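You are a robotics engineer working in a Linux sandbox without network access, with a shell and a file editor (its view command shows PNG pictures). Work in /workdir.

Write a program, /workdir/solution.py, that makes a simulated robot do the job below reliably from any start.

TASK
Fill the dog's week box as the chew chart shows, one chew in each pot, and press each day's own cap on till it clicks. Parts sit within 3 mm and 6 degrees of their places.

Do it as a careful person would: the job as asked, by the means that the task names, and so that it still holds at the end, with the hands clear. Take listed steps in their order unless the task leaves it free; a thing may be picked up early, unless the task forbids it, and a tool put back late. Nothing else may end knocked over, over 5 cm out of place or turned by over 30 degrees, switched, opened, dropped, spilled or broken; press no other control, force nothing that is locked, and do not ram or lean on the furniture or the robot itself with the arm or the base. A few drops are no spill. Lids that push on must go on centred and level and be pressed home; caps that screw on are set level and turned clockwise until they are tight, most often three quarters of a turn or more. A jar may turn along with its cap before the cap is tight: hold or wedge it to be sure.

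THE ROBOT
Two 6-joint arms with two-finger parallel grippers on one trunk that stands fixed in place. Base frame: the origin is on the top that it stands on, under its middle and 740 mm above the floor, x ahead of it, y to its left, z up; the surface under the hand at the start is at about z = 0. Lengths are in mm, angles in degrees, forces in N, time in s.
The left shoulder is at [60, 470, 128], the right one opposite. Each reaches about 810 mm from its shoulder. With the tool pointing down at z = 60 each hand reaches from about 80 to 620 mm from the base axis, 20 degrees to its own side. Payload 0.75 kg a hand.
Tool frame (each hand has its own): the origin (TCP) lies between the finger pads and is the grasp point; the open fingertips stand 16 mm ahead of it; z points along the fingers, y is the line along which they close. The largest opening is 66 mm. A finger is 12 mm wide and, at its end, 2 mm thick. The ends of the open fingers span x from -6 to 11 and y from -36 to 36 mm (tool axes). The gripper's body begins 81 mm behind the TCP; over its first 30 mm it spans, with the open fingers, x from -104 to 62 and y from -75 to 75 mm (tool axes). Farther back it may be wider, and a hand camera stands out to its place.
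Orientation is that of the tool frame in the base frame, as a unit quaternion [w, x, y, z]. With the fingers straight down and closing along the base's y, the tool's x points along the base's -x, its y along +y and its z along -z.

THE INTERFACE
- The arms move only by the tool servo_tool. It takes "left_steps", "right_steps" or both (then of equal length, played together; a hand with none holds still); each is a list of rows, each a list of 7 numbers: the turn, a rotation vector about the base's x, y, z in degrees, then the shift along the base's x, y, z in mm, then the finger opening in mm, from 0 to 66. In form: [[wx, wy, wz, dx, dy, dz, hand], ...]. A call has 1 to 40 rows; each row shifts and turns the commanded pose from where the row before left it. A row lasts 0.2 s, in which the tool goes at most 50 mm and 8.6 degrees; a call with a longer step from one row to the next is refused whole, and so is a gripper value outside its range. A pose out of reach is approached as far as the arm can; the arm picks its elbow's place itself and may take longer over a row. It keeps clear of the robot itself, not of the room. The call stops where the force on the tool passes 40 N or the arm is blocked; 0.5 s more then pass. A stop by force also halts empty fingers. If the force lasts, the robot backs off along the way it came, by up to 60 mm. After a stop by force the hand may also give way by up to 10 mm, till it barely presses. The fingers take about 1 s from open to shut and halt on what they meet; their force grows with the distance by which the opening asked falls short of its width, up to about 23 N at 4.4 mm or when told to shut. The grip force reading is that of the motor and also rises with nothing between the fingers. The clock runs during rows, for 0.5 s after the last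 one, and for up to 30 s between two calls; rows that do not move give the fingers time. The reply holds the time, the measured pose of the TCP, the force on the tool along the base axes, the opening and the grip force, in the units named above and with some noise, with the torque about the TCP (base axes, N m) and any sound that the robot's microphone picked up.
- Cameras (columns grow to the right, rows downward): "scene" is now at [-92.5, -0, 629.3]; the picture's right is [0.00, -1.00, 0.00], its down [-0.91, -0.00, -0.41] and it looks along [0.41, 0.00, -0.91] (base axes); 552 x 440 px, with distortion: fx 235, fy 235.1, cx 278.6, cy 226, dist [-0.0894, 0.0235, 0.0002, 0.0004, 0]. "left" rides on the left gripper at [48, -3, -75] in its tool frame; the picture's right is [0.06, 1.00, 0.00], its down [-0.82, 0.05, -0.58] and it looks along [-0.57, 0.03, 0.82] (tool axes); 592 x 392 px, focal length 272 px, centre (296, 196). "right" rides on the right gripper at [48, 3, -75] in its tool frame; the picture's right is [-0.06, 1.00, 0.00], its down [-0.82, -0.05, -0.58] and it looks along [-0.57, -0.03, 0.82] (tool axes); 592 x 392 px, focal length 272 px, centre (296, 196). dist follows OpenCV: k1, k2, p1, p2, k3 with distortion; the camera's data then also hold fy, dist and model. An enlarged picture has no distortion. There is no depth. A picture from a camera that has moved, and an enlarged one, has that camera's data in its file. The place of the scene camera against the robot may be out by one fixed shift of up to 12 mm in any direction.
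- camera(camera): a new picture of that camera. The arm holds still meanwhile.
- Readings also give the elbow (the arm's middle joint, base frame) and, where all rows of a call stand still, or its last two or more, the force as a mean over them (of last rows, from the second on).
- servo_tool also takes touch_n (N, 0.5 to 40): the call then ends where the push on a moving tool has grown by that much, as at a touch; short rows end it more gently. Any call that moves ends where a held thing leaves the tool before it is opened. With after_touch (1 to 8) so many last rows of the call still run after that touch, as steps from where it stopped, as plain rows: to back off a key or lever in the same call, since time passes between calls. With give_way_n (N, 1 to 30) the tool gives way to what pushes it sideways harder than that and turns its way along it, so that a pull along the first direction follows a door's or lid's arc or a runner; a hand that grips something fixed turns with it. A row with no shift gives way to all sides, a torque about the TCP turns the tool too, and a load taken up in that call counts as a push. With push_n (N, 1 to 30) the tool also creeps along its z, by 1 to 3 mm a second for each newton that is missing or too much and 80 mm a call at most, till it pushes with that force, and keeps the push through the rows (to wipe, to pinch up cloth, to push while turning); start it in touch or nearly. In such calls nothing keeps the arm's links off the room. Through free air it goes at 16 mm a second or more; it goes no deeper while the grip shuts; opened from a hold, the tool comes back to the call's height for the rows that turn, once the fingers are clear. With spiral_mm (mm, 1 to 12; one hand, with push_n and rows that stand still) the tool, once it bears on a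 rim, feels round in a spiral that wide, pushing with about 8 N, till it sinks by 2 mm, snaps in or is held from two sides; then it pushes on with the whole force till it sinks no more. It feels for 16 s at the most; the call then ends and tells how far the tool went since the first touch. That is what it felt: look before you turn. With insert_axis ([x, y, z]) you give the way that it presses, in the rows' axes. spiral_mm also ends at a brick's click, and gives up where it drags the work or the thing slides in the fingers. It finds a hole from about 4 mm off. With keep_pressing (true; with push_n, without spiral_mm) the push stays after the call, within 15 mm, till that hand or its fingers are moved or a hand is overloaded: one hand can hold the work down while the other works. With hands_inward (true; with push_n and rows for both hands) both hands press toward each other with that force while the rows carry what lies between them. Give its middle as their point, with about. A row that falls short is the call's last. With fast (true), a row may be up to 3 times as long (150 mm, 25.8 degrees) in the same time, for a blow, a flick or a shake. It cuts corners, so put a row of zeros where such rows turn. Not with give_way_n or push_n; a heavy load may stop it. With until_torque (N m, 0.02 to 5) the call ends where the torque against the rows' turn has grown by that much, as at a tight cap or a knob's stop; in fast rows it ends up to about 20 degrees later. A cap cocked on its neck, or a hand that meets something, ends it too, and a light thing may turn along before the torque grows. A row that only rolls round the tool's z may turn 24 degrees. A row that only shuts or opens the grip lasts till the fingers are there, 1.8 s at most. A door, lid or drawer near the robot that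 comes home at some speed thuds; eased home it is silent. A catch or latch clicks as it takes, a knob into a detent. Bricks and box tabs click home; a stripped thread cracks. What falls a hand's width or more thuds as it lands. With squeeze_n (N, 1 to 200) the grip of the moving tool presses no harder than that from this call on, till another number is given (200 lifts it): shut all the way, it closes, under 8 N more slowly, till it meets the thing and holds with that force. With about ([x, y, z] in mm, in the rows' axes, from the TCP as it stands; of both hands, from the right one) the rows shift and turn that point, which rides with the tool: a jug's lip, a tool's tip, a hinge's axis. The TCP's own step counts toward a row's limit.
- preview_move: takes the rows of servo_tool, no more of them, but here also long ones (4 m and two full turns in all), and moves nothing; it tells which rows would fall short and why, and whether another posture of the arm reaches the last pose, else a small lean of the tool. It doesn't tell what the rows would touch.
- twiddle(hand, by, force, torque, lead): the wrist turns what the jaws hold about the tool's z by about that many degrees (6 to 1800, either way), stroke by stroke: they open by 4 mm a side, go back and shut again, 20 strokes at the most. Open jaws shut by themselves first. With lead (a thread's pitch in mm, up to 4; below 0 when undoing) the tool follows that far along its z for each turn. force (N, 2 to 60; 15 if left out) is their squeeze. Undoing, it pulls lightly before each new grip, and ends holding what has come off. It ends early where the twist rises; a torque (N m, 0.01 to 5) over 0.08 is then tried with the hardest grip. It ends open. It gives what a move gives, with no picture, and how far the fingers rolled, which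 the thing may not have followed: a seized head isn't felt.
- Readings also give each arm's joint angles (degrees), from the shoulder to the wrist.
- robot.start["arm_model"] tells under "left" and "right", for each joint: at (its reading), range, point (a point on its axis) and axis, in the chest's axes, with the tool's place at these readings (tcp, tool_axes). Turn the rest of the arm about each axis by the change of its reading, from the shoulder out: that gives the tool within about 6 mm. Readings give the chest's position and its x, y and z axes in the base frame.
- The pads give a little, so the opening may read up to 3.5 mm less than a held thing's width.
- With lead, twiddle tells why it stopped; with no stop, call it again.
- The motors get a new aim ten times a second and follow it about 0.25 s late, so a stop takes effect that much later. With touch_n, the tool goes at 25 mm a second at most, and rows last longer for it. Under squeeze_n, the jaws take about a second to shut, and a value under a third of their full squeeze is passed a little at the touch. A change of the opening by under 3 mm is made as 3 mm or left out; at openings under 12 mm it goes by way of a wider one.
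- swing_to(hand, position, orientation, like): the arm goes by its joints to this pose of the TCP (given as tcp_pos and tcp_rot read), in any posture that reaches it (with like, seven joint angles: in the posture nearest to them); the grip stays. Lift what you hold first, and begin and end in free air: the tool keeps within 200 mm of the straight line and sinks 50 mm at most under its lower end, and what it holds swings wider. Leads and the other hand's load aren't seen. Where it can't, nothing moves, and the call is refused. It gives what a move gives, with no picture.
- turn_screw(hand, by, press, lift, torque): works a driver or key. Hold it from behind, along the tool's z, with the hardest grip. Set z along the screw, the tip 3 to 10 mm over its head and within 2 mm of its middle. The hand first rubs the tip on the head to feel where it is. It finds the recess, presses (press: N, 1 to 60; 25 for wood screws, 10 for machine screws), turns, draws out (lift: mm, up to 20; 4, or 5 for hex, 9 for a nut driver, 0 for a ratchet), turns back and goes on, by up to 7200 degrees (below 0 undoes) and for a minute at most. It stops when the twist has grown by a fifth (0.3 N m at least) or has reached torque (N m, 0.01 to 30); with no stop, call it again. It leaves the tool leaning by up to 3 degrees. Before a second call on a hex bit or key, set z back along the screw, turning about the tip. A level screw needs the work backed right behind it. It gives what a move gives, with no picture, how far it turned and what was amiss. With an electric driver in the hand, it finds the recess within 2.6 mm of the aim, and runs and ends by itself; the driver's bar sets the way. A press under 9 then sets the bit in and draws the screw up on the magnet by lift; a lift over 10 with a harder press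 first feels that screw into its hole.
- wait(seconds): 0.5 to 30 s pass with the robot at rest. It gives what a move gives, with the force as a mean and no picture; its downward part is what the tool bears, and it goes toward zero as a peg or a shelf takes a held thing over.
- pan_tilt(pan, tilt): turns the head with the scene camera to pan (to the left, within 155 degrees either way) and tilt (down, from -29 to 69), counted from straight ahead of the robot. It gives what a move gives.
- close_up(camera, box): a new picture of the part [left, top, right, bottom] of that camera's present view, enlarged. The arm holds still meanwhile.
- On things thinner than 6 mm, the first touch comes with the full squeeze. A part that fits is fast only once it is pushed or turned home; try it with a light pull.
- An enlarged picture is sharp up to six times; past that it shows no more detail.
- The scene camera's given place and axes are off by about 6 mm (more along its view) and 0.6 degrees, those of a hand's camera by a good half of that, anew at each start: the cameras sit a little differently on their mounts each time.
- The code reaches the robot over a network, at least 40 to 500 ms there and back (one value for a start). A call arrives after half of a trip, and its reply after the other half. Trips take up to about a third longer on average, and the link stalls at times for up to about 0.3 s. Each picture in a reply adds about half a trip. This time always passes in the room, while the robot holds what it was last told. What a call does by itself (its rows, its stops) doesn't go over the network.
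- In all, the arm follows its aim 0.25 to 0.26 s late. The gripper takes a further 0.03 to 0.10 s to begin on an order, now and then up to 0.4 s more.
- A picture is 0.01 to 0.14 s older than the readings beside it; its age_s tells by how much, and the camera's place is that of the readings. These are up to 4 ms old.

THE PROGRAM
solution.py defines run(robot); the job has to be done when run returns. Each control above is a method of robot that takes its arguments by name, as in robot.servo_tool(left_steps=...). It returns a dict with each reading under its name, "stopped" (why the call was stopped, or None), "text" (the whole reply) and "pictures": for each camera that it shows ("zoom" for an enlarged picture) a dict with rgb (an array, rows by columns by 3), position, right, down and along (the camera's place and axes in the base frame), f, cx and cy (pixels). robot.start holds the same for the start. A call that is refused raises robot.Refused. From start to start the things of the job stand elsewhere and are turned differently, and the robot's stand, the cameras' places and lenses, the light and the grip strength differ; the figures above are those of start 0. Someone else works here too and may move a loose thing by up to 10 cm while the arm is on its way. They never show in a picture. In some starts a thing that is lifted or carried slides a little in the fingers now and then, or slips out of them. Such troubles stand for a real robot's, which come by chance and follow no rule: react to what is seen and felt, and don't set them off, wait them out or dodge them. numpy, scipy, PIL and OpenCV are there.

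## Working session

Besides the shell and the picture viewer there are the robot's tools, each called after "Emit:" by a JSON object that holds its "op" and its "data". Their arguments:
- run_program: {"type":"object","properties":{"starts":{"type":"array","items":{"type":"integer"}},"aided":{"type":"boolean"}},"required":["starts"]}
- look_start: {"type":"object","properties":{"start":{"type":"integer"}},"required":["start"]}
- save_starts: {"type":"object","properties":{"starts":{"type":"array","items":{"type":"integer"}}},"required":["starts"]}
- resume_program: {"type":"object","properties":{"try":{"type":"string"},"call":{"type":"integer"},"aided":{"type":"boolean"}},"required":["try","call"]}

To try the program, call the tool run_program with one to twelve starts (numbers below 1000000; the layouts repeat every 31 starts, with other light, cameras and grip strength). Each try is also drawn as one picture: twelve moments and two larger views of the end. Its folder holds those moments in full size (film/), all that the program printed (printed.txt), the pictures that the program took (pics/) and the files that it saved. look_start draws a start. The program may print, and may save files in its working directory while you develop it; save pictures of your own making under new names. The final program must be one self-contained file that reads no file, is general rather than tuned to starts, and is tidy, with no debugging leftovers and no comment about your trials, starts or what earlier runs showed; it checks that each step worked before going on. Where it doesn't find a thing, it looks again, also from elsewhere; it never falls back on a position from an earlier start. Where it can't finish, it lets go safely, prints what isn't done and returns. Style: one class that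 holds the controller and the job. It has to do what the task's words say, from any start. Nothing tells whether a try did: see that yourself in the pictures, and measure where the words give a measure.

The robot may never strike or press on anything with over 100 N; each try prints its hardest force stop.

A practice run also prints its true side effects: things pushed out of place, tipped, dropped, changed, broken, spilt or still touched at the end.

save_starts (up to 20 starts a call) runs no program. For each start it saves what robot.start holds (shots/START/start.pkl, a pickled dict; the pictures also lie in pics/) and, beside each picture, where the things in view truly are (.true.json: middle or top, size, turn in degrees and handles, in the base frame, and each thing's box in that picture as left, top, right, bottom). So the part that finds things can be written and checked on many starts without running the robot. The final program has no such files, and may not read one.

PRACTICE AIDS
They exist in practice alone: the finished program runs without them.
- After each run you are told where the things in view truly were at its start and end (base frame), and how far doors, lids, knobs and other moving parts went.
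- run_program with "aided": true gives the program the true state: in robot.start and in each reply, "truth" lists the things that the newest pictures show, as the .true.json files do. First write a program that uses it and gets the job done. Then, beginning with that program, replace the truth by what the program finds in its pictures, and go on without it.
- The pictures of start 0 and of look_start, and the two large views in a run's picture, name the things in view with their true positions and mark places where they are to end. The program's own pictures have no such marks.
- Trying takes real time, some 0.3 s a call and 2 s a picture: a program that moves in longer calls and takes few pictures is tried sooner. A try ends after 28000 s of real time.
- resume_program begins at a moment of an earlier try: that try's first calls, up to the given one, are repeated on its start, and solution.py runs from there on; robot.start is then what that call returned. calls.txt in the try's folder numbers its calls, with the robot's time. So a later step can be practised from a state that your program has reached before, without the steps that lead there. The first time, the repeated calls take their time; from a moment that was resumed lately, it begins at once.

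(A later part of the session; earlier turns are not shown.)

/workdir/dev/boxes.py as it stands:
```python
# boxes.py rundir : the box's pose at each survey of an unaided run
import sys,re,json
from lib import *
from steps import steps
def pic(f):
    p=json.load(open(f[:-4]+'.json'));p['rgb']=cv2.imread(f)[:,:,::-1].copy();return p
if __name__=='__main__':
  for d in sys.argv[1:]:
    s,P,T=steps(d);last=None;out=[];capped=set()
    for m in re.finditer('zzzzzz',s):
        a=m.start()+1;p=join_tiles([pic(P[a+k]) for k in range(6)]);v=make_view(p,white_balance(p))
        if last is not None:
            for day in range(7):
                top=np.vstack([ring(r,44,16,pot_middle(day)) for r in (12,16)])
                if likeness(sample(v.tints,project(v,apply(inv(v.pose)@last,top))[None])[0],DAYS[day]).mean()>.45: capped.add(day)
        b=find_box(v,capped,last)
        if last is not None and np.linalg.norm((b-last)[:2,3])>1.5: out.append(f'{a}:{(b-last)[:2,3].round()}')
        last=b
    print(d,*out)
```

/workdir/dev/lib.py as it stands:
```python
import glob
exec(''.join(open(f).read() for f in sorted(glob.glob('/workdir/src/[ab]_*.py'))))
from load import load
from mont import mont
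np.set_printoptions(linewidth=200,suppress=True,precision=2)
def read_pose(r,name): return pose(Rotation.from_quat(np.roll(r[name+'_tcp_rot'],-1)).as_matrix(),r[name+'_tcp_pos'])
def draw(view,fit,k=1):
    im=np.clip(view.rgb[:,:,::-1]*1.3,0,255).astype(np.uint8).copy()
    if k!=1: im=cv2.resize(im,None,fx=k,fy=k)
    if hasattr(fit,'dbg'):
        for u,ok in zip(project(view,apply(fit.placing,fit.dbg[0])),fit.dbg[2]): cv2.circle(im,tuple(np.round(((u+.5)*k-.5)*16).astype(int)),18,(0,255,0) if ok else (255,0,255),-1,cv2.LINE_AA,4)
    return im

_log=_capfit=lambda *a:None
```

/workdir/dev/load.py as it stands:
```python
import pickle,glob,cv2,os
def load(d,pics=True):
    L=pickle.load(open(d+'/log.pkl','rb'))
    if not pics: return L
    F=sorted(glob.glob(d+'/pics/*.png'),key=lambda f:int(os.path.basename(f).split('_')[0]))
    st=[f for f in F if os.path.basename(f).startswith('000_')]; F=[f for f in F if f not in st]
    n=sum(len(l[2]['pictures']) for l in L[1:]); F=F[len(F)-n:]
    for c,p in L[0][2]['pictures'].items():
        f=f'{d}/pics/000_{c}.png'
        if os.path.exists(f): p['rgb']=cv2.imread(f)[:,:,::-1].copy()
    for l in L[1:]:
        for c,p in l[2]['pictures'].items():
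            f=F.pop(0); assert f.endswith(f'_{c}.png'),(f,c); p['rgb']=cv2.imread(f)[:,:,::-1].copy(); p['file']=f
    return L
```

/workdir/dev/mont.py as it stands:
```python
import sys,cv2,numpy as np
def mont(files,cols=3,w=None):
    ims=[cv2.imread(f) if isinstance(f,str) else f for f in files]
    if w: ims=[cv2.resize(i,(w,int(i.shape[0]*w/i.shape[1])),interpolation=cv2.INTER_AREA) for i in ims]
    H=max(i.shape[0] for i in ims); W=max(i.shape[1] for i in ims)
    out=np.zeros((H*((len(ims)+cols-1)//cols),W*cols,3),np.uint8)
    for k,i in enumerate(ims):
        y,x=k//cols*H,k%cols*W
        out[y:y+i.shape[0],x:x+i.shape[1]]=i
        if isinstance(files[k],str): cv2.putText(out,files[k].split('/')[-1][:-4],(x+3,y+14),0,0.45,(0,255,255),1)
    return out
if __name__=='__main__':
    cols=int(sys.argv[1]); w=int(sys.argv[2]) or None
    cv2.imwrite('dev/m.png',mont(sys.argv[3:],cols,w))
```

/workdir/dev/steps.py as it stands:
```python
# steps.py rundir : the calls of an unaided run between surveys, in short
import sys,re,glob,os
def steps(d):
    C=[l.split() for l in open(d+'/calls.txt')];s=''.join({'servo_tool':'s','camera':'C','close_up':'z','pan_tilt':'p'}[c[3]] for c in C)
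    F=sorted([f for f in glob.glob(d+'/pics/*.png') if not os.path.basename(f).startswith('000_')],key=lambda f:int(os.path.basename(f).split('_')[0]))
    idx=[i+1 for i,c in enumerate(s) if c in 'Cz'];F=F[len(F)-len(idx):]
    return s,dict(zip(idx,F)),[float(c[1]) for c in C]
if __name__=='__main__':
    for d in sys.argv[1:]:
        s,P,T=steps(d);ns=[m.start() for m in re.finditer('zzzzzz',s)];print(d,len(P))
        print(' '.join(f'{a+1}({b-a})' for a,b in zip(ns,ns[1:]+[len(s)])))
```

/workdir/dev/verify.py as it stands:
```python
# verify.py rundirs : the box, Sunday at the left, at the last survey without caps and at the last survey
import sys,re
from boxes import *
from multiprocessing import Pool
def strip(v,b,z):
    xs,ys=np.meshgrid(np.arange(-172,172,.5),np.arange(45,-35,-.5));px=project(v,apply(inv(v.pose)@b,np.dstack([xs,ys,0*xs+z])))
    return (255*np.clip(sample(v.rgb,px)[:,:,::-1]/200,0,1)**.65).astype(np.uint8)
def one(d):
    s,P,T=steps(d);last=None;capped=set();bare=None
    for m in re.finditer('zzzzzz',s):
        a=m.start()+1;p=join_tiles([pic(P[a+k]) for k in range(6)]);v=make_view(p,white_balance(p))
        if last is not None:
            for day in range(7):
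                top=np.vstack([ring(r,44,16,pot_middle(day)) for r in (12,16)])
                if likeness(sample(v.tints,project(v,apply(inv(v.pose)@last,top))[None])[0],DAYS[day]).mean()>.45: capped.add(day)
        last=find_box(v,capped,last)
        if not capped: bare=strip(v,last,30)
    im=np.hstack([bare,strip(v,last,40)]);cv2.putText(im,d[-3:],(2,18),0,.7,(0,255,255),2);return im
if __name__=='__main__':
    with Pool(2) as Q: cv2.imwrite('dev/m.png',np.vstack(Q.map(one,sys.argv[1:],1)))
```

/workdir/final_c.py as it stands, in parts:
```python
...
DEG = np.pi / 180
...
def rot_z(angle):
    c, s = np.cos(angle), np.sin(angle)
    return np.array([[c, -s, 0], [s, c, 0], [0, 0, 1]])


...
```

Emit:
{"op": "run_program", "data": {"starts": [246,247,248,249,250,251,252,253,254,255,256,257]}}

```text
start 246: the program ran to its end; ended at 1287 s after 768 calls; force stops 0; side effects: none; picture: runs/031_start246/film.png
truly, at the start (base frame, mm): week box middle [352.0, -33.0, 18.0], turned -80.0 degrees; flea chew middle [187.0, 300.0, 12.0], turned -77.0 degrees; joint chew middle [230.0, 281.0, 12.0], turned -52.0 degrees; skin chew middle [173.0, 353.0, 12.0], turned -27.0 degrees; joint chew middle [216.0, 336.0, 12.0], turned -2.0 degrees; joint chew middle [271.0, 269.0, 12.0], turned 23.0 degrees; skin chew middle [198.0, 246.0, 12.0], turned 48.0 degrees; joint chew middle [249.0, 366.0, 12.0], turned 73.0 degrees; sunday cap middle [436.0, -297.0, 8.0], turned -125.0 degrees; monday cap middle [278.0, -388.0, 8.0], turned 102.0 degrees; tuesday cap middle [227.0, 74.0, 8.0], turned -67.0 degrees; wednesday cap middle [206.0, -191.0, 8.0], turned -122.0 degrees; thursday cap middle [253.0, -308.0, 8.0], turned -74.0 degrees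; friday cap middle [180.0, -354.0, 8.0], turned -25.0 degrees; saturday cap middle [171.0, -70.0, 8.0], turned -63.0 degrees; chew chart middle [585.0, 29.0, 133.0], turned -93.0 degrees
truly, at the end (base frame, mm): week box middle [352.0, -32.0, 18.0], turned -80.0 degrees; sunday cap middle [341.0, 106.0, 36.0], turned -28.0 degrees; monday cap middle [348.0, 61.0, 36.0], turned -144.0 degrees; tuesday cap middle [356.0, 16.0, 36.0], turned -72.0 degrees; wednesday cap middle [364.0, -30.0, 36.0], turned -98.0 degrees; thursday cap middle [371.0, -75.0, 36.0], turned -49.0 degrees; friday cap middle [379.0, -121.0, 36.0], turned -1.0 degrees; saturday cap middle [387.0, -166.0, 36.0], turned -68.0 degrees; chew dish middle [222.0, 308.0, 6.0], turned -77.0 degrees
Trying again: the joint chew is not where it was.
The week box is filled and closed.

start 247: the program ran to its end; ended at 1409 s after 668 calls; force stops 0; side effects: none; picture: runs/031_start247/film.png
truly, at the start (base frame, mm): week box middle [340.0, 26.0, 18.0], turned -87.0 degrees; flea chew middle [217.0, 361.0, 12.0], turned -88.0 degrees; joint chew middle [254.0, 334.0, 12.0], turned -63.0 degrees; skin chew middle [213.0, 416.0, 12.0], turned -38.0 degrees; joint chew middle [252.0, 390.0, 12.0], turned -13.0 degrees; joint chew middle [292.0, 313.0, 12.0], turned 12.0 degrees; skin chew middle [216.0, 306.0, 12.0], turned 37.0 degrees; joint chew middle [290.0, 413.0, 12.0], turned 62.0 degrees; sunday cap middle [444.0, 57.0, 8.0], turned 124.0 degrees; monday cap middle [549.0, -288.0, 8.0], turned -63.0 degrees; tuesday cap middle [32.0, -191.0, 8.0], turned 129.0 degrees; wednesday cap middle [280.0, -468.0, 8.0], turned -94.0 degrees; thursday cap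 middle [212.0, -39.0, 8.0], turned 59.0 degrees; friday cap middle [355.0, -218.0, 8.0], turned -148.0 degrees; saturday cap middle [158.0, -286.0, 8.0], turned -155.0 degrees; chew dish middle [253.0, 362.0, 6.0], turned -88.0 degrees
truly, at the end (base frame, mm): week box middle [340.0, 26.0, 18.0], turned -87.0 degrees; sunday cap middle [345.0, 165.0, 36.0], turned 127.0 degrees; monday cap middle [347.0, 119.0, 36.0], turned 14.0 degrees; tuesday cap middle [349.0, 73.0, 36.0], turned 43.0 degrees; wednesday cap middle [352.0, 27.0, 36.0], turned -32.0 degrees; thursday cap middle [354.0, -19.0, 36.0], turned 48.0 degrees; friday cap middle [356.0, -65.0, 36.0], turned -132.0 degrees; saturday cap middle [359.0, -111.0, 36.0], turned -152.0 degrees; chew dish middle [253.0, 362.0, 6.0], turned -88.0 degrees
The week box is filled and closed.

start 248: the program ran to its end; ended at 1183 s after 654 calls; force stops 0; side effects: none; picture: runs/031_start248/film.png
truly, at the start (base frame, mm): week box middle [163.0, -16.0, 18.0], turned -87.0 degrees; flea chew middle [300.0, 313.0, 12.0], turned -120.0 degrees; joint chew middle [318.0, 270.0, 12.0], turned -95.0 degrees; skin chew middle [326.0, 361.0, 12.0], turned -70.0 degrees; joint chew middle [345.0, 319.0, 12.0], turned -45.0 degrees; joint chew middle [340.0, 233.0, 12.0], turned -20.0 degrees; skin chew middle [271.0, 266.0, 12.0], turned 5.0 degrees; joint chew middle [390.0, 319.0, 12.0], turned 30.0 degrees; sunday cap middle [477.0, -459.0, 8.0], turned -14.0 degrees; monday cap middle [301.0, -234.0, 8.0], turned 150.0 degrees; tuesday cap middle [378.0, -472.0, 8.0], turned 163.0 degrees; wednesday cap middle [426.0, -227.0, 8.0], turned -75.0 degrees; thursday cap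 middle [271.0, -73.0, 8.0], turned 32.0 degrees; friday cap middle [154.0, -282.0, 8.0], turned -75.0 degrees; saturday cap middle [341.0, -341.0, 8.0], turned -69.0 degrees; chew chart middle [600.0, -40.0, 133.0], turned -94.0 degrees
truly, at the end (base frame, mm): week box middle [163.0, -16.0, 18.0], turned -87.0 degrees; flea chew middle [167.0, 122.0, 22.0], turned -116.0 degrees; joint chew middle [175.0, -16.0, 22.0], turned -137.0 degrees; skin chew middle [173.0, 30.0, 22.0], turned -71.0 degrees; joint chew middle [169.0, 77.0, 22.0], turned -101.0 degrees; skin chew middle [181.0, -108.0, 22.0], turned -87.0 degrees; joint chew middle [178.0, -61.0, 22.0], turned -26.0 degrees; sunday cap middle [167.0, 122.0, 36.0], turned 97.0 degrees; monday cap middle [170.0, 76.0, 36.0], turned -176.0 degrees; tuesday cap middle [173.0, 30.0, 36.0], turned -117.0 degrees; wednesday cap middle [175.0, -16.0, 36.0], turned -86.0 degrees; thursday cap middle [178.0, -62.0, 36.0], turned 65.0 degrees; friday cap middle [181.0, -108.0, 36.0], turned -56.0 degrees; saturday cap middle [184.0, -153.0, 36.0], turned -35.0 degrees; chew dish middle [331.0, 295.0, 6.0], turned -120.0 degrees
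The week box is filled and closed.

start 249: the program ran to its end; ended at 1124 s after 676 calls; force stops 0; side effects: none; picture: runs/031_start249/film.png
truly, at the start (base frame, mm): week box middle [301.0, -7.0, 18.0], turned -93.0 degrees; flea chew middle [89.0, 237.0, 12.0], turned -107.0 degrees; joint chew middle [116.0, 200.0, 12.0], turned -82.0 degrees; skin chew middle [103.0, 291.0, 12.0], turned -57.0 degrees; joint chew middle [131.0, 254.0, 12.0], turned -32.0 degrees; joint chew middle [145.0, 168.0, 12.0], turned -7.0 degrees; skin chew middle [71.0, 185.0, 12.0], turned 18.0 degrees; joint chew middle [175.0, 264.0, 12.0], turned 43.0 degrees; sunday cap middle [98.0, -340.0, 8.0], turned -133.0 degrees; monday cap middle [95.0, -137.0, 8.0], turned 105.0 degrees; tuesday cap middle [105.0, 44.0, 8.0], turned 155.0 degrees; wednesday cap middle [340.0, -311.0, 8.0], turned -152.0 degrees; thursday cap middle [199.0, -98.0, 8.0], turned 116.0 degrees; friday cap middle [74.0, -249.0, 8.0], turned 59.0 degrees; saturday cap middle [410.0, -430.0, 8.0], turned -110.0 degrees; chew chart middle [475.0, 81.0, 133.0], turned -90.0 degrees
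truly, at the end (base frame, mm): week box middle [299.0, -5.0, 18.0], turned -93.0 degrees; sunday cap middle [318.0, 132.0, 36.0], turned -166.0 degrees; monday cap middle [316.0, 86.0, 36.0], turned 116.0 degrees; tuesday cap middle [313.0, 40.0, 36.0], turned 78.0 degrees; wednesday cap middle [311.0, -6.0, 36.0], turned -110.0 degrees; thursday cap middle [309.0, -52.0, 36.0], turned 158.0 degrees; friday cap middle [307.0, -98.0, 36.0], turned 57.0 degrees; saturday cap middle [305.0, -144.0, 36.0], turned -23.0 degrees; chew dish middle [123.0, 227.0, 6.0], turned -107.0 degrees
The week box is filled and closed.

start 250: the program ran to its end; ended at 1287 s after 672 calls; force stops 0; side effects: none; picture: runs/031_start250/film.png
truly, at the start (base frame, mm): week box middle [272.0, -44.0, 18.0], turned -69.0 degrees; flea chew middle [261.0, 308.0, 12.0], turned -122.0 degrees; joint chew middle [278.0, 265.0, 12.0], turned -97.0 degrees; skin chew middle [289.0, 356.0, 12.0], turned -72.0 degrees; joint chew middle [307.0, 313.0, 12.0], turned -47.0 degrees; joint chew middle [298.0, 227.0, 12.0], turned -22.0 degrees; skin chew middle [231.0, 262.0, 12.0], turned 3.0 degrees; joint chew middle [351.0, 311.0, 12.0], turned 28.0 degrees; sunday cap middle [188.0, -522.0, 8.0], turned -9.0 degrees; monday cap middle [350.0, -326.0, 8.0], turned 171.0 degrees; tuesday cap middle [228.0, -296.0, 8.0], turned -18.0 degrees; wednesday cap middle [466.0, -437.0, 8.0], turned -175.0 degrees; thursday cap middle [354.0, -430.0, 8.0], turned -96.0 degrees; friday cap middle [424.0, -132.0, 8.0], turned 69.0 degrees; saturday cap middle [87.0, -340.0, 8.0], turned 68.0 degrees; chew chart middle [595.0, -83.0, 133.0], turned -96.0 degrees
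truly, at the end (base frame, mm): week box middle [272.0, -44.0, 18.0], turned -69.0 degrees; sunday cap middle [234.0, 90.0, 36.0], turned -47.0 degrees; monday cap middle [251.0, 47.0, 36.0], turned -108.0 degrees; tuesday cap middle [267.0, 4.0, 36.0], turned 19.0 degrees; wednesday cap middle [284.0, -39.0, 36.0], turned -95.0 degrees; thursday cap middle [300.0, -82.0, 36.0], turned -32.0 degrees; friday cap middle [316.0, -125.0, 36.0], turned 73.0 degrees; saturday cap middle [333.0, -168.0, 36.0], turned 74.0 degrees; chew dish middle [292.0, 289.0, 6.0], turned -122.0 degrees
The week box is filled and closed.

start 251: the program ran to its end; ended at 1070 s after 645 calls; force stops 0; side effects: none; picture: runs/031_start251/film.png
truly, at the start (base frame, mm): week box middle [299.0, 76.0, 18.0], turned -89.0 degrees; flea chew middle [228.0, 442.0, 12.0], turned -79.0 degrees; joint chew middle [270.0, 422.0, 12.0], turned -54.0 degrees; skin chew middle [216.0, 496.0, 12.0], turned -29.0 degrees; joint chew middle [258.0, 476.0, 12.0], turned -4.0 degrees; joint chew middle [310.0, 407.0, 12.0], turned 21.0 degrees; skin chew middle [237.0, 388.0, 12.0], turned 46.0 degrees; joint chew middle [293.0, 505.0, 12.0], turned 71.0 degrees; sunday cap middle [316.0, -238.0, 8.0], turned -49.0 degrees; monday cap middle [263.0, -339.0, 8.0], turned 10.0 degrees; tuesday cap middle [425.0, 31.0, 8.0], turned -161.0 degrees; wednesday cap middle [585.0, -221.0, 8.0], turned 160.0 degrees; thursday cap middle [142.0, -111.0, 8.0], turned -22.0 degrees; friday cap middle [489.0, -135.0, 8.0], turned 77.0 degrees; saturday cap middle [154.0, 23.0, 8.0], turned 68.0 degrees; chew dish middle [264.0, 449.0, 6.0], turned -79.0 degrees
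truly, at the end (base frame, mm): week box middle [299.0, 77.0, 18.0], turned -89.0 degrees; sunday cap middle [309.0, 215.0, 36.0], turned -8.0 degrees; monday cap middle [310.0, 169.0, 36.0], turned 72.0 degrees; tuesday cap middle [310.0, 123.0, 36.0], turned -159.0 degrees; wednesday cap middle [311.0, 77.0, 36.0], turned -158.0 degrees; thursday cap middle [311.0, 31.0, 36.0], turned -23.0 degrees; friday cap middle [312.0, -15.0, 36.0], turned 92.0 degrees; saturday cap middle [312.0, -61.0, 36.0], turned 84.0 degrees; chew dish middle [264.0, 449.0, 6.0], turned -79.0 degrees; filter tray middle [395.0, -955.0, 12.0], turned 0.0 degrees
The week box is filled and closed.

start 252: the program ran to its end; ended at 1252 s after 690 calls; force stops 0; side effects: none; picture: runs/031_start252/film.png
truly, at the start (base frame, mm): week box middle [337.0, -49.0, 18.0], turned -89.0 degrees; flea chew middle [202.0, 271.0, 12.0], turned -58.0 degrees; joint chew middle [248.0, 266.0, 12.0], turned -33.0 degrees; skin chew middle [171.0, 317.0, 12.0], turned -8.0 degrees; joint chew middle [218.0, 314.0, 12.0], turned 17.0 degrees; joint chew middle [291.0, 267.0, 12.0], turned 42.0 degrees; skin chew middle [229.0, 223.0, 12.0], turned 67.0 degrees; joint chew middle [240.0, 353.0, 12.0], turned 92.0 degrees; sunday cap middle [439.0, -101.0, 8.0], turned -46.0 degrees; monday cap middle [212.0, -114.0, 8.0], turned 29.0 degrees; tuesday cap middle [212.0, -446.0, 8.0], turned -23.0 degrees; wednesday cap middle [586.0, -386.0, 8.0], turned -37.0 degrees; thursday cap middle [44.0, -187.0, 8.0], turned 124.0 degrees; friday cap middle [200.0, -216.0, 8.0], turned 152.0 degrees; saturday cap middle [215.0, -37.0, 8.0], turned -78.0 degrees; chew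 dish middle [233.0, 290.0, 6.0], turned -58.0 degrees
truly, at the end (base frame, mm): week box middle [337.0, -48.0, 18.0], turned -89.0 degrees; sunday cap middle [346.0, 91.0, 36.0], turned 31.0 degrees; monday cap middle [347.0, 45.0, 36.0], turned 45.0 degrees; tuesday cap middle [348.0, -1.0, 36.0], turned -116.0 degrees; wednesday cap middle [349.0, -47.0, 36.0], turned 109.0 degrees; thursday cap middle [349.0, -93.0, 36.0], turned 110.0 degrees; friday cap middle [350.0, -139.0, 36.0], turned 153.0 degrees; saturday cap middle [351.0, -185.0, 36.0], turned -92.0 degrees; chew dish middle [233.0, 290.0, 6.0], turned -58.0 degrees
The week box is filled and closed.

start 253: the program ran to its end; ended at 1318 s after 726 calls; force stops 0; side effects: none; picture: runs/031_start253/film.png
truly, at the start (base frame, mm): week box middle [357.0, 13.0, 18.0], turned 94.0 degrees; flea chew middle [337.0, 332.0, 12.0], turned -73.0 degrees; joint chew middle [381.0, 316.0, 12.0], turned -48.0 degrees; skin chew middle [319.0, 384.0, 12.0], turned -23.0 degrees; joint chew middle [364.0, 370.0, 12.0], turned 2.0 degrees; joint chew middle [423.0, 306.0, 12.0], turned 27.0 degrees; skin chew middle [352.0, 279.0, 12.0], turned 52.0 degrees; joint chew middle [394.0, 402.0, 12.0], turned 77.0 degrees; sunday cap middle [210.0, 78.0, 8.0], turned -48.0 degrees; monday cap middle [363.0, -216.0, 8.0], turned -92.0 degrees; tuesday cap middle [36.0, -165.0, 8.0], turned 172.0 degrees; wednesday cap middle [234.0, -98.0, 8.0], turned -118.0 degrees; thursday cap middle [156.0, -111.0, 8.0], turned -35.0 degrees; friday cap middle [488.0, -258.0, 8.0], turned 174.0 degrees; saturday cap middle [310.0, -319.0, 8.0], turned 80.0 degrees; chew dish middle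 [372.0, 343.0, 6.0], turned -73.0 degrees
truly, at the end (base frame, mm): week box middle [356.0, 13.0, 18.0], turned 94.0 degrees; sunday cap middle [354.0, -125.0, 36.0], turned -60.0 degrees; monday cap middle [351.0, -79.0, 36.0], turned -58.0 degrees; tuesday cap middle [348.0, -33.0, 36.0], turned 130.0 degrees; wednesday cap middle [344.0, 13.0, 36.0], turned -97.0 degrees; thursday cap middle [341.0, 58.0, 36.0], turned -31.0 degrees; friday cap middle [338.0, 104.0, 36.0], turned -43.0 degrees; saturday cap middle [334.0, 150.0, 36.0], turned 141.0 degrees; chew dish middle [372.0, 343.0, 6.0], turned -73.0 degrees
The week box is filled and closed.

start 254: the program ran to its end; ended at 1121 s after 644 calls; force stops 0; side effects: none; picture: runs/031_start254/film.png
truly, at the start (base frame, mm): week box middle [273.0, 35.0, 18.0], turned -90.0 degrees; flea chew middle [237.0, 364.0, 12.0], turned -87.0 degrees; joint chew middle [275.0, 338.0, 12.0], turned -62.0 degrees; skin chew middle [232.0, 419.0, 12.0], turned -37.0 degrees; joint chew middle [271.0, 394.0, 12.0], turned -12.0 degrees; joint chew middle [313.0, 318.0, 12.0], turned 13.0 degrees; skin chew middle [237.0, 309.0, 12.0], turned 38.0 degrees; joint chew middle [309.0, 418.0, 12.0], turned 63.0 degrees; sunday cap middle [381.0, -234.0, 8.0], turned 7.0 degrees; monday cap middle [94.0, -20.0, 8.0], turned -112.0 degrees; tuesday cap middle [387.0, -331.0, 8.0], turned -13.0 degrees; wednesday cap middle [222.0, -205.0, 8.0], turned -154.0 degrees; thursday cap middle [161.0, 114.0, 8.0], turned 157.0 degrees; friday cap middle [376.0, 40.0, 8.0], turned 3.0 degrees; saturday cap middle [137.0, -217.0, 8.0], turned -29.0 degrees; chew dish middle [272.0,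 366.0, 6.0], turned -87.0 degrees
truly, at the end (base frame, mm): week box middle [273.0, 35.0, 18.0], turned -90.0 degrees; sunday cap middle [285.0, 173.0, 36.0], turned 53.0 degrees; monday cap middle [285.0, 127.0, 36.0], turned -156.0 degrees; tuesday cap middle [285.0, 81.0, 36.0], turned 2.0 degrees; wednesday cap middle [285.0, 35.0, 36.0], turned -138.0 degrees; thursday cap middle [284.0, -11.0, 36.0], turned 159.0 degrees; friday cap middle [284.0, -57.0, 36.0], turned 18.0 degrees; saturday cap middle [284.0, -103.0, 36.0], turned -29.0 degrees; chew dish middle [272.0, 366.0, 6.0], turned -87.0 degrees
The week box is filled and closed.

start 255: the program ran to its end; ended at 1124 s after 681 calls; force stops 1, the hardest at 40 N; side effects: none; picture: runs/031_start255/film.png
truly, at the start (base frame, mm): week box middle [252.0, -60.0, 18.0], turned 80.0 degrees; flea chew middle [290.0, 297.0, 12.0], turned -95.0 degrees; joint chew middle [324.0, 266.0, 12.0], turned -70.0 degrees; skin chew middle [293.0, 352.0, 12.0], turned -45.0 degrees; joint chew middle [328.0, 322.0, 12.0], turned -20.0 degrees; joint chew middle [359.0, 241.0, 12.0], turned 5.0 degrees; skin chew middle [283.0, 242.0, 12.0], turned 30.0 degrees; joint chew middle [369.0, 340.0, 12.0], turned 55.0 degrees; sunday cap middle [412.0, -552.0, 8.0], turned -17.0 degrees; monday cap middle [435.0, -429.0, 8.0], turned -13.0 degrees; tuesday cap middle [115.0, -66.0, 8.0], turned -150.0 degrees; wednesday cap middle [285.0, -420.0, 8.0], turned 116.0 degrees; thursday cap middle [382.0, -195.0, 8.0], turned 149.0 degrees; friday cap middle [385.0, -89.0, 8.0], turned 161.0 degrees; saturday cap middle [79.0, -299.0, 8.0], turned 141.0 degrees; chew chart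 middle [536.0, -85.0, 133.0], turned -89.0 degrees
truly, at the end (base frame, mm): week box middle [252.0, -59.0, 18.0], turned 80.0 degrees; sunday cap middle [216.0, -193.0, 36.0], turned 62.0 degrees; monday cap middle [224.0, -147.0, 36.0], turned 52.0 degrees; tuesday cap middle [232.0, -102.0, 36.0], turned -84.0 degrees; wednesday cap middle [241.0, -57.0, 36.0], turned 165.0 degrees; thursday cap middle [249.0, -12.0, 36.0], turned 124.0 degrees; friday cap middle [257.0, 34.0, 36.0], turned -133.0 degrees; saturday cap middle [266.0, 79.0, 36.0], turned -21.0 degrees; chew dish middle [326.0, 294.0, 6.0], turned -95.0 degrees
The week box is filled and closed.

start 256: the program ran to its end; ended at 1312 s after 710 calls; force stops 0; side effects: none; picture: runs/031_start256/film.png
truly, at the start (base frame, mm): week box middle [284.0, -73.0, 18.0], turned -95.0 degrees; flea chew middle [227.0, 224.0, 12.0], turned -72.0 degrees; joint chew middle [271.0, 209.0, 12.0], turned -47.0 degrees; skin chew middle [208.0, 275.0, 12.0], turned -22.0 degrees; joint chew middle [252.0, 262.0, 12.0], turned 3.0 degrees; joint chew middle [313.0, 200.0, 12.0], turned 28.0 degrees; skin chew middle [243.0, 171.0, 12.0], turned 53.0 degrees; joint chew middle [282.0, 295.0, 12.0], turned 78.0 degrees; sunday cap middle [159.0, 56.0, 8.0], turned 94.0 degrees; monday cap middle [405.0, -116.0, 8.0], turned 171.0 degrees; tuesday cap middle [269.0, -340.0, 8.0], turned 49.0 degrees; wednesday cap middle [407.0, -248.0, 8.0], turned 89.0 degrees; thursday cap middle [111.0, -251.0, 8.0], turned 114.0 degrees; friday cap middle [479.0, -396.0, 8.0], turned -113.0 degrees; saturday cap middle [161.0, -90.0, 8.0], turned -134.0 degrees; chew dish middle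 [261.0, 235.0, 6.0], turned -72.0 degrees
truly, at the end (base frame, mm): week box middle [284.0, -73.0, 18.0], turned -95.0 degrees; sunday cap middle [307.0, 64.0, 36.0], turned 89.0 degrees; monday cap middle [303.0, 18.0, 36.0], turned -179.0 degrees; tuesday cap middle [300.0, -28.0, 36.0], turned 88.0 degrees; wednesday cap middle [296.0, -74.0, 36.0], turned 83.0 degrees; thursday cap middle [292.0, -120.0, 36.0], turned 109.0 degrees; friday cap middle [289.0, -166.0, 36.0], turned -27.0 degrees; saturday cap middle [285.0, -211.0, 36.0], turned -154.0 degrees; chew dish middle [261.0, 235.0, 6.0], turned -72.0 degrees
The week box is filled and closed.

start 257: the program ran to its end; ended at 1144 s after 684 calls; force stops 0; side effects: none; picture: runs/031_start257/film.png
truly, at the start (base frame, mm): week box middle [356.0, -30.0, 18.0], turned -94.0 degrees; flea chew middle [207.0, 279.0, 12.0], turned -62.0 degrees; joint chew middle [253.0, 272.0, 12.0], turned -37.0 degrees; skin chew middle [179.0, 327.0, 12.0], turned -12.0 degrees; joint chew middle [226.0, 321.0, 12.0], turned 13.0 degrees; joint chew middle [296.0, 270.0, 12.0], turned 38.0 degrees; skin chew middle [231.0, 230.0, 12.0], turned 63.0 degrees; joint chew middle [250.0, 359.0, 12.0], turned 88.0 degrees; sunday cap middle [227.0, -47.0, 8.0], turned -58.0 degrees; monday cap middle [147.0, -192.0, 8.0], turned -138.0 degrees; tuesday cap middle [365.0, -258.0, 8.0], turned -166.0 degrees; wednesday cap middle [190.0, -427.0, 8.0], turned 120.0 degrees; thursday cap middle [393.0, -465.0, 8.0], turned -126.0 degrees; friday cap middle [305.0, -410.0, 8.0], turned 29.0 degrees; saturday cap middle [173.0, -354.0, 8.0], turned 0.0 degrees; chew chart middle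 [582.0, -183.0, 133.0], turned -92.0 degrees
truly, at the end (base frame, mm): week box middle [357.0, -30.0, 18.0], turned -94.0 degrees; sunday cap middle [378.0, 107.0, 36.0], turned -47.0 degrees; monday cap middle [375.0, 61.0, 36.0], turned 141.0 degrees; tuesday cap middle [372.0, 15.0, 36.0], turned -152.0 degrees; wednesday cap middle [369.0, -31.0, 36.0], turned -125.0 degrees; thursday cap middle [366.0, -77.0, 36.0], turned -24.0 degrees; friday cap middle [363.0, -123.0, 36.0], turned 83.0 degrees; saturday cap middle [360.0, -169.0, 36.0], turned 7.0 degrees; chew dish middle [239.0, 296.0, 6.0], turned -62.0 degrees
The week box is filled and closed.
```

```bash
cd /workdir; python3 dev/t_inpot.py runs/030_start* 2>&1 | head -2; cp dev/inpot.pkl dev/inpot30.pkl; python3 dev/t_inpot.py runs/031_start* 2>&1 | tail -10; cp dev/inpot.pkl dev/inpot31.pkl; cp dev/m.png dev/m31_inpot.png; python3 dev/verify.py runs/031_start*; cp dev/m.png dev/m31_verify.png
cat > dev/t_cal.py <<'E'
# t_cal.py pkls : picture measure of the chews, less its bias against the true places of runs 029 and 030
import pickle,sys
from lib import *
def tool(o,v): return rot_z(-o[8])[:2,:2]@v
def feats(o): return [o[6]=='left',o[6]=='right',o[9]/DEG/10]
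C=[o for f in('dev/inpot29.pkl','dev/inpot30.pkl') for o in pickle.load(open(f,'rb')) if o[4] is not None and np.hypot(*o[4])<9]
A=np.array([feats(o) for o in C],float);Y=np.array([tool(o,o[3]-o[4]) for o in C]);W=np.linalg.lstsq(A,Y,rcond=None)[0]
print('bias',W.tolist(),'left over',(Y-A@W).std(0),len(C))
for f in sys.argv[1:]:
    O=pickle.load(open(f,'rb'));R=[(np.hypot(*(tool(o,o[3])-np.array(feats(o),float)@W)),np.hypot(*o[3]),o[0][5:],o[2],o[1],o[4]) for o in O];R.sort(key=lambda r:-r[0])
    print(f,len(R),np.percentile([r[0] for r in R],[50,90,100]))
    for r in R[:5]: print('  %.1f raw %.1f'%r[:2],*r[2:])
E
python3 dev/t_cal.py dev/inpot29.pkl dev/inpot30.pkl dev/inpot31.pkl; grep -v "servo_tool$\|camera$\|close_up$" runs/031_start255/calls.txt
```

```text
84 offset pct [1.25 1.6  1.8  1.93 3.09] >3: 1 >2.5: 1
vs truth [ 0.18 -0.45] [1.03 1.1 ]
84 offset pct [1.12 1.41 1.8  1.99 2.47] >3: 0 >2.5: 0
031_start253 117 1 [-1.75 -1.75] None 0.91
031_start248 119 5 [2.25 0.  ] None 0.93
031_start257 214 3 [1. 2.] None 0.84
031_start254 162 3 [2.   0.25] None 0.95
031_start255 71 0 [ 0. -2.] None 0.88
031_start257 176 4 [1.5  1.25] None 0.85
031_start251 162 3 [ 1.75 -0.75] None 0.97
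031_start256 282 2 [0.75 1.75] None 0.92
bias [[0.7347408962184164, 0.37947318619151144], [0.564960135489139, -0.08161467166709746], [0.39051991196371677, -0.00894179692628154]] left over [0.66 1.05] 167
dev/inpot29.pkl 83 [0.82 1.6  2.94]
  2.9 raw 3.3 029_start215/ 3 224 [ 0.58 -2.26]
  2.9 raw 3.4 029_start212/ 6 335 [-0.93 -1.22]
  2.7 raw 3.2 029_start228/ 1 246 [-0.97 -2.31]
  2.2 raw 2.8 029_start223/ 1 249 [ 2.  -0.3]
  2.1 raw 0.8 029_start231/ 4 185 [-1.53  0.04]
dev/inpot30.pkl 84 [0.74 1.55 2.89]
  2.9 raw 3.1 030_start243 6 378 [ 0.46 -0.95]
  1.9 raw 0.4 030_start238 3 239 [0.59 1.72]
  1.9 raw 1.6 030_start236 3 177 [ 0.83 -1.28]
  1.8 raw 1.4 030_start240 2 266 [-0.39 -0.91]
  1.7 raw 1.8 030_start244 6 69 [1.18 2.23]
dev/inpot31.pkl 84 [0.51 1.17 1.93]
  1.9 raw 1.9 031_start251 3 162 None
  1.9 raw 2.0 031_start255 0 71 None
  1.7 raw 1.5 031_start251 4 127 None
  1.6 raw 1.2 031_start247 3 190 None
  1.5 raw 1.5 031_start255 1 140 None
5 11.6 s pan_tilt
```

View /workdir/dev/m31_verify.png

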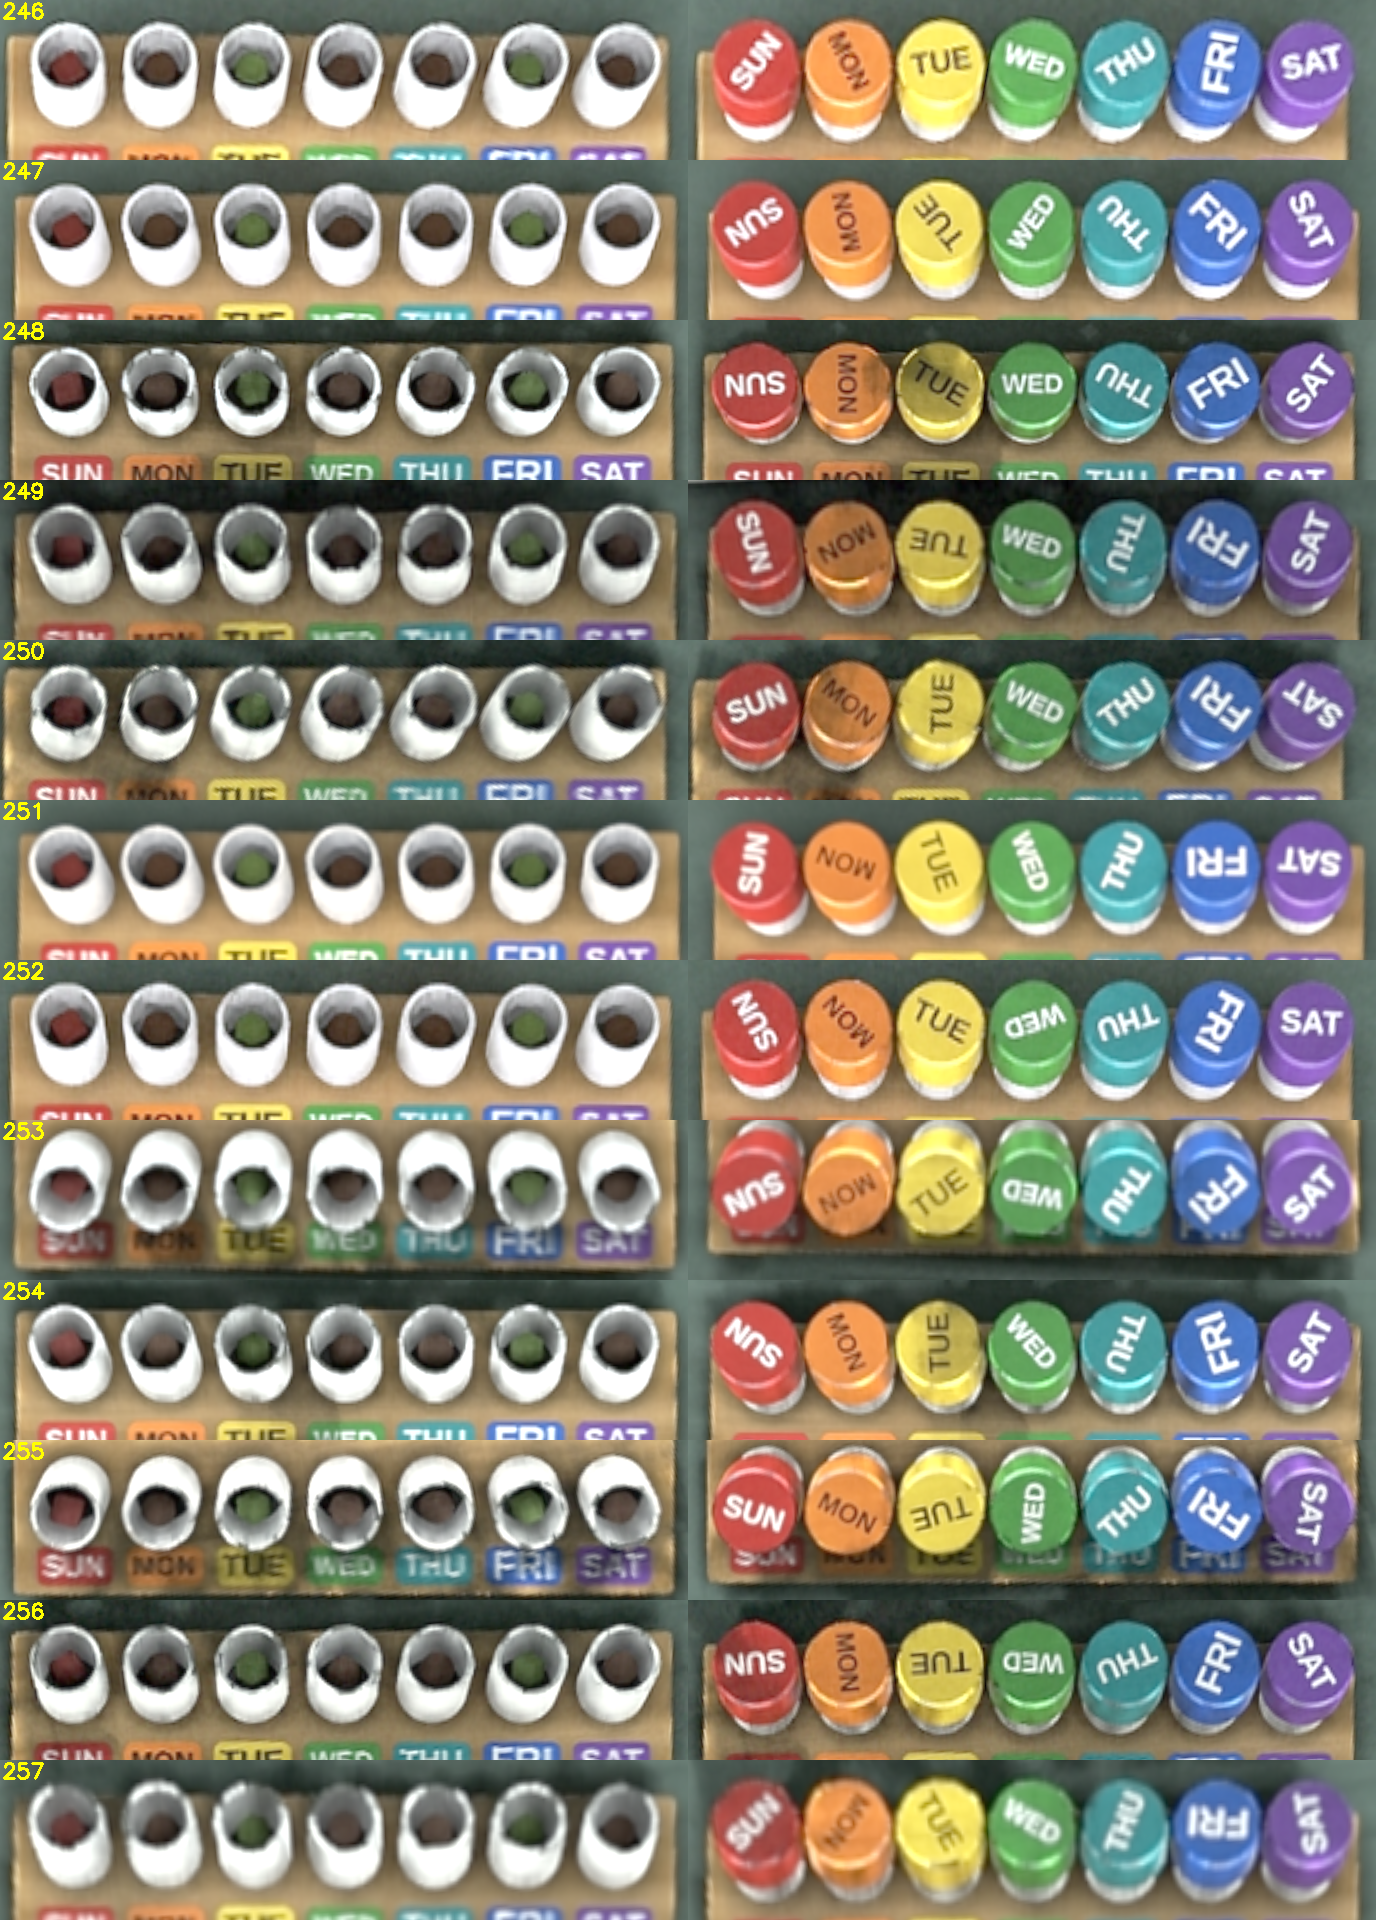

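View /workdir/runs/031_start255/film.png

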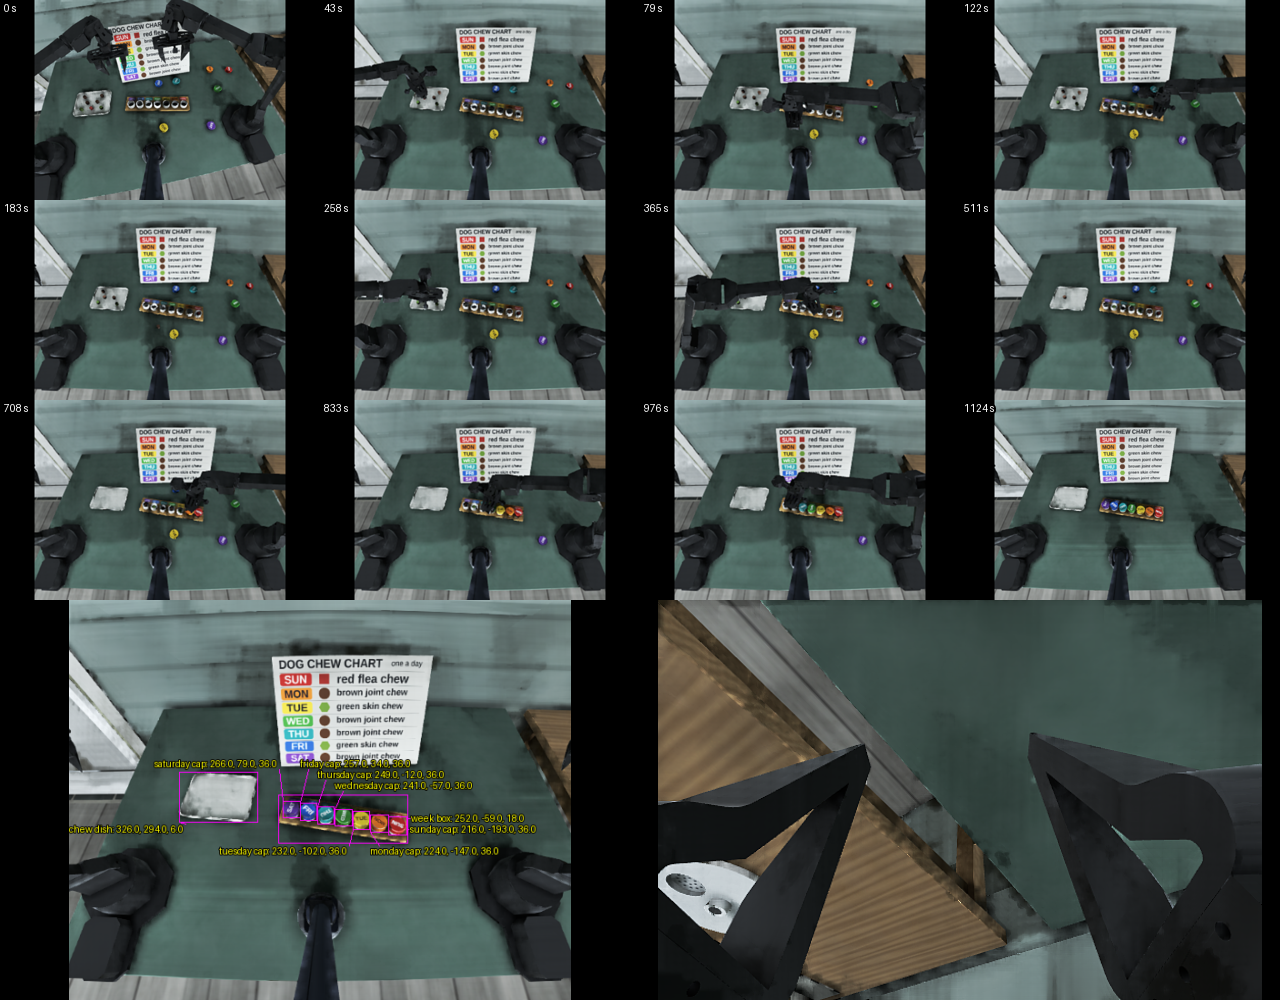

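```bash
cd /workdir; cat runs/031_start255/printed.txt; python3 - <<'E'
import sys,re;sys.path.insert(0,'dev')
from steps import *
s,P,T=steps('runs/031_start255');ns=[m.start() for m in re.finditer('zzzzzz',s)]
for a,b in zip(ns,ns[1:]+[len(s)]): print(a+1,s[a+6:b])
import numpy as np
d=np.diff([0]+T)
for a,b in zip(ns[7:],ns[8:]):
    m=[x for x in re.finditer('Cs{5,}',s[a:b])]
    if m: k=a+m[-1].start();print(k+1,np.round(d[k:b],1))
E
```

```text
The week box is filled and closed.
6 sCsCszszsssssCsssssssss
35 sCsCszsssssssCsCsCssCsCsCsCsssCss
74 sCszsssssCssssssss
98 sCszssssssssCsCsCssCsCsCsCsCsCsCssssCss
143 sCszszssssssCsCsCssCsCsCsCsCsssCss
183 sCszsssssCsCsCsssCsCsCsCsCsCsCsCsCsssCss
229 sCszsssssCsCsCsCsCsssCsCsCsCsCsssCss
271 sCszszssssssCsCsCsCsCsCsCsCsssCss
310 sCszsssssCsCsCsCsCsCsCsCsssCss
346 sCszssssssCsCsCsCsCsCssssCssCssssssss
389 sCszsssssssCsCsCssCsCsCssssCssCsssssssss
435 sCszsssssCsCsCsCsCsCsCsCssssCssCsssssssss
482 sCszsssssCsCsssCsCsCsCsssCssssCssCsssssss
529 sCszsssssssCsCsssCsCsssCssssCssCssssss
573 sCszsssssssCsCsCsssCsCsCsCsCssCssssCssCsssssss
625 sCszsssssCsCsCsssCsCsCsCsssCssssssCssCsssssss
676 
380 [0.1 2.6 1.6 1.5 1.6 1.6 0.9 3.4 5. ]
425 [0.1 2.4 1.6 1.6 1.5 1.6 1.  3.2 2.3 5. ]
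472 [0.1 2.3 1.6 1.6 1.5 1.6 1.  3.1 2.4 5.2]
521 [0.1 2.2 1.6 1.5 1.  3.  2.4 5.3]
566 [0.  2.3 1.5 1.  2.8 2.3 5.6]
617 [0.  2.2 1.6 1.6 0.9 2.8 2.4 5.8]
668 [0.  2.5 1.6 1.5 1.6 0.9 3.  5.2]
```

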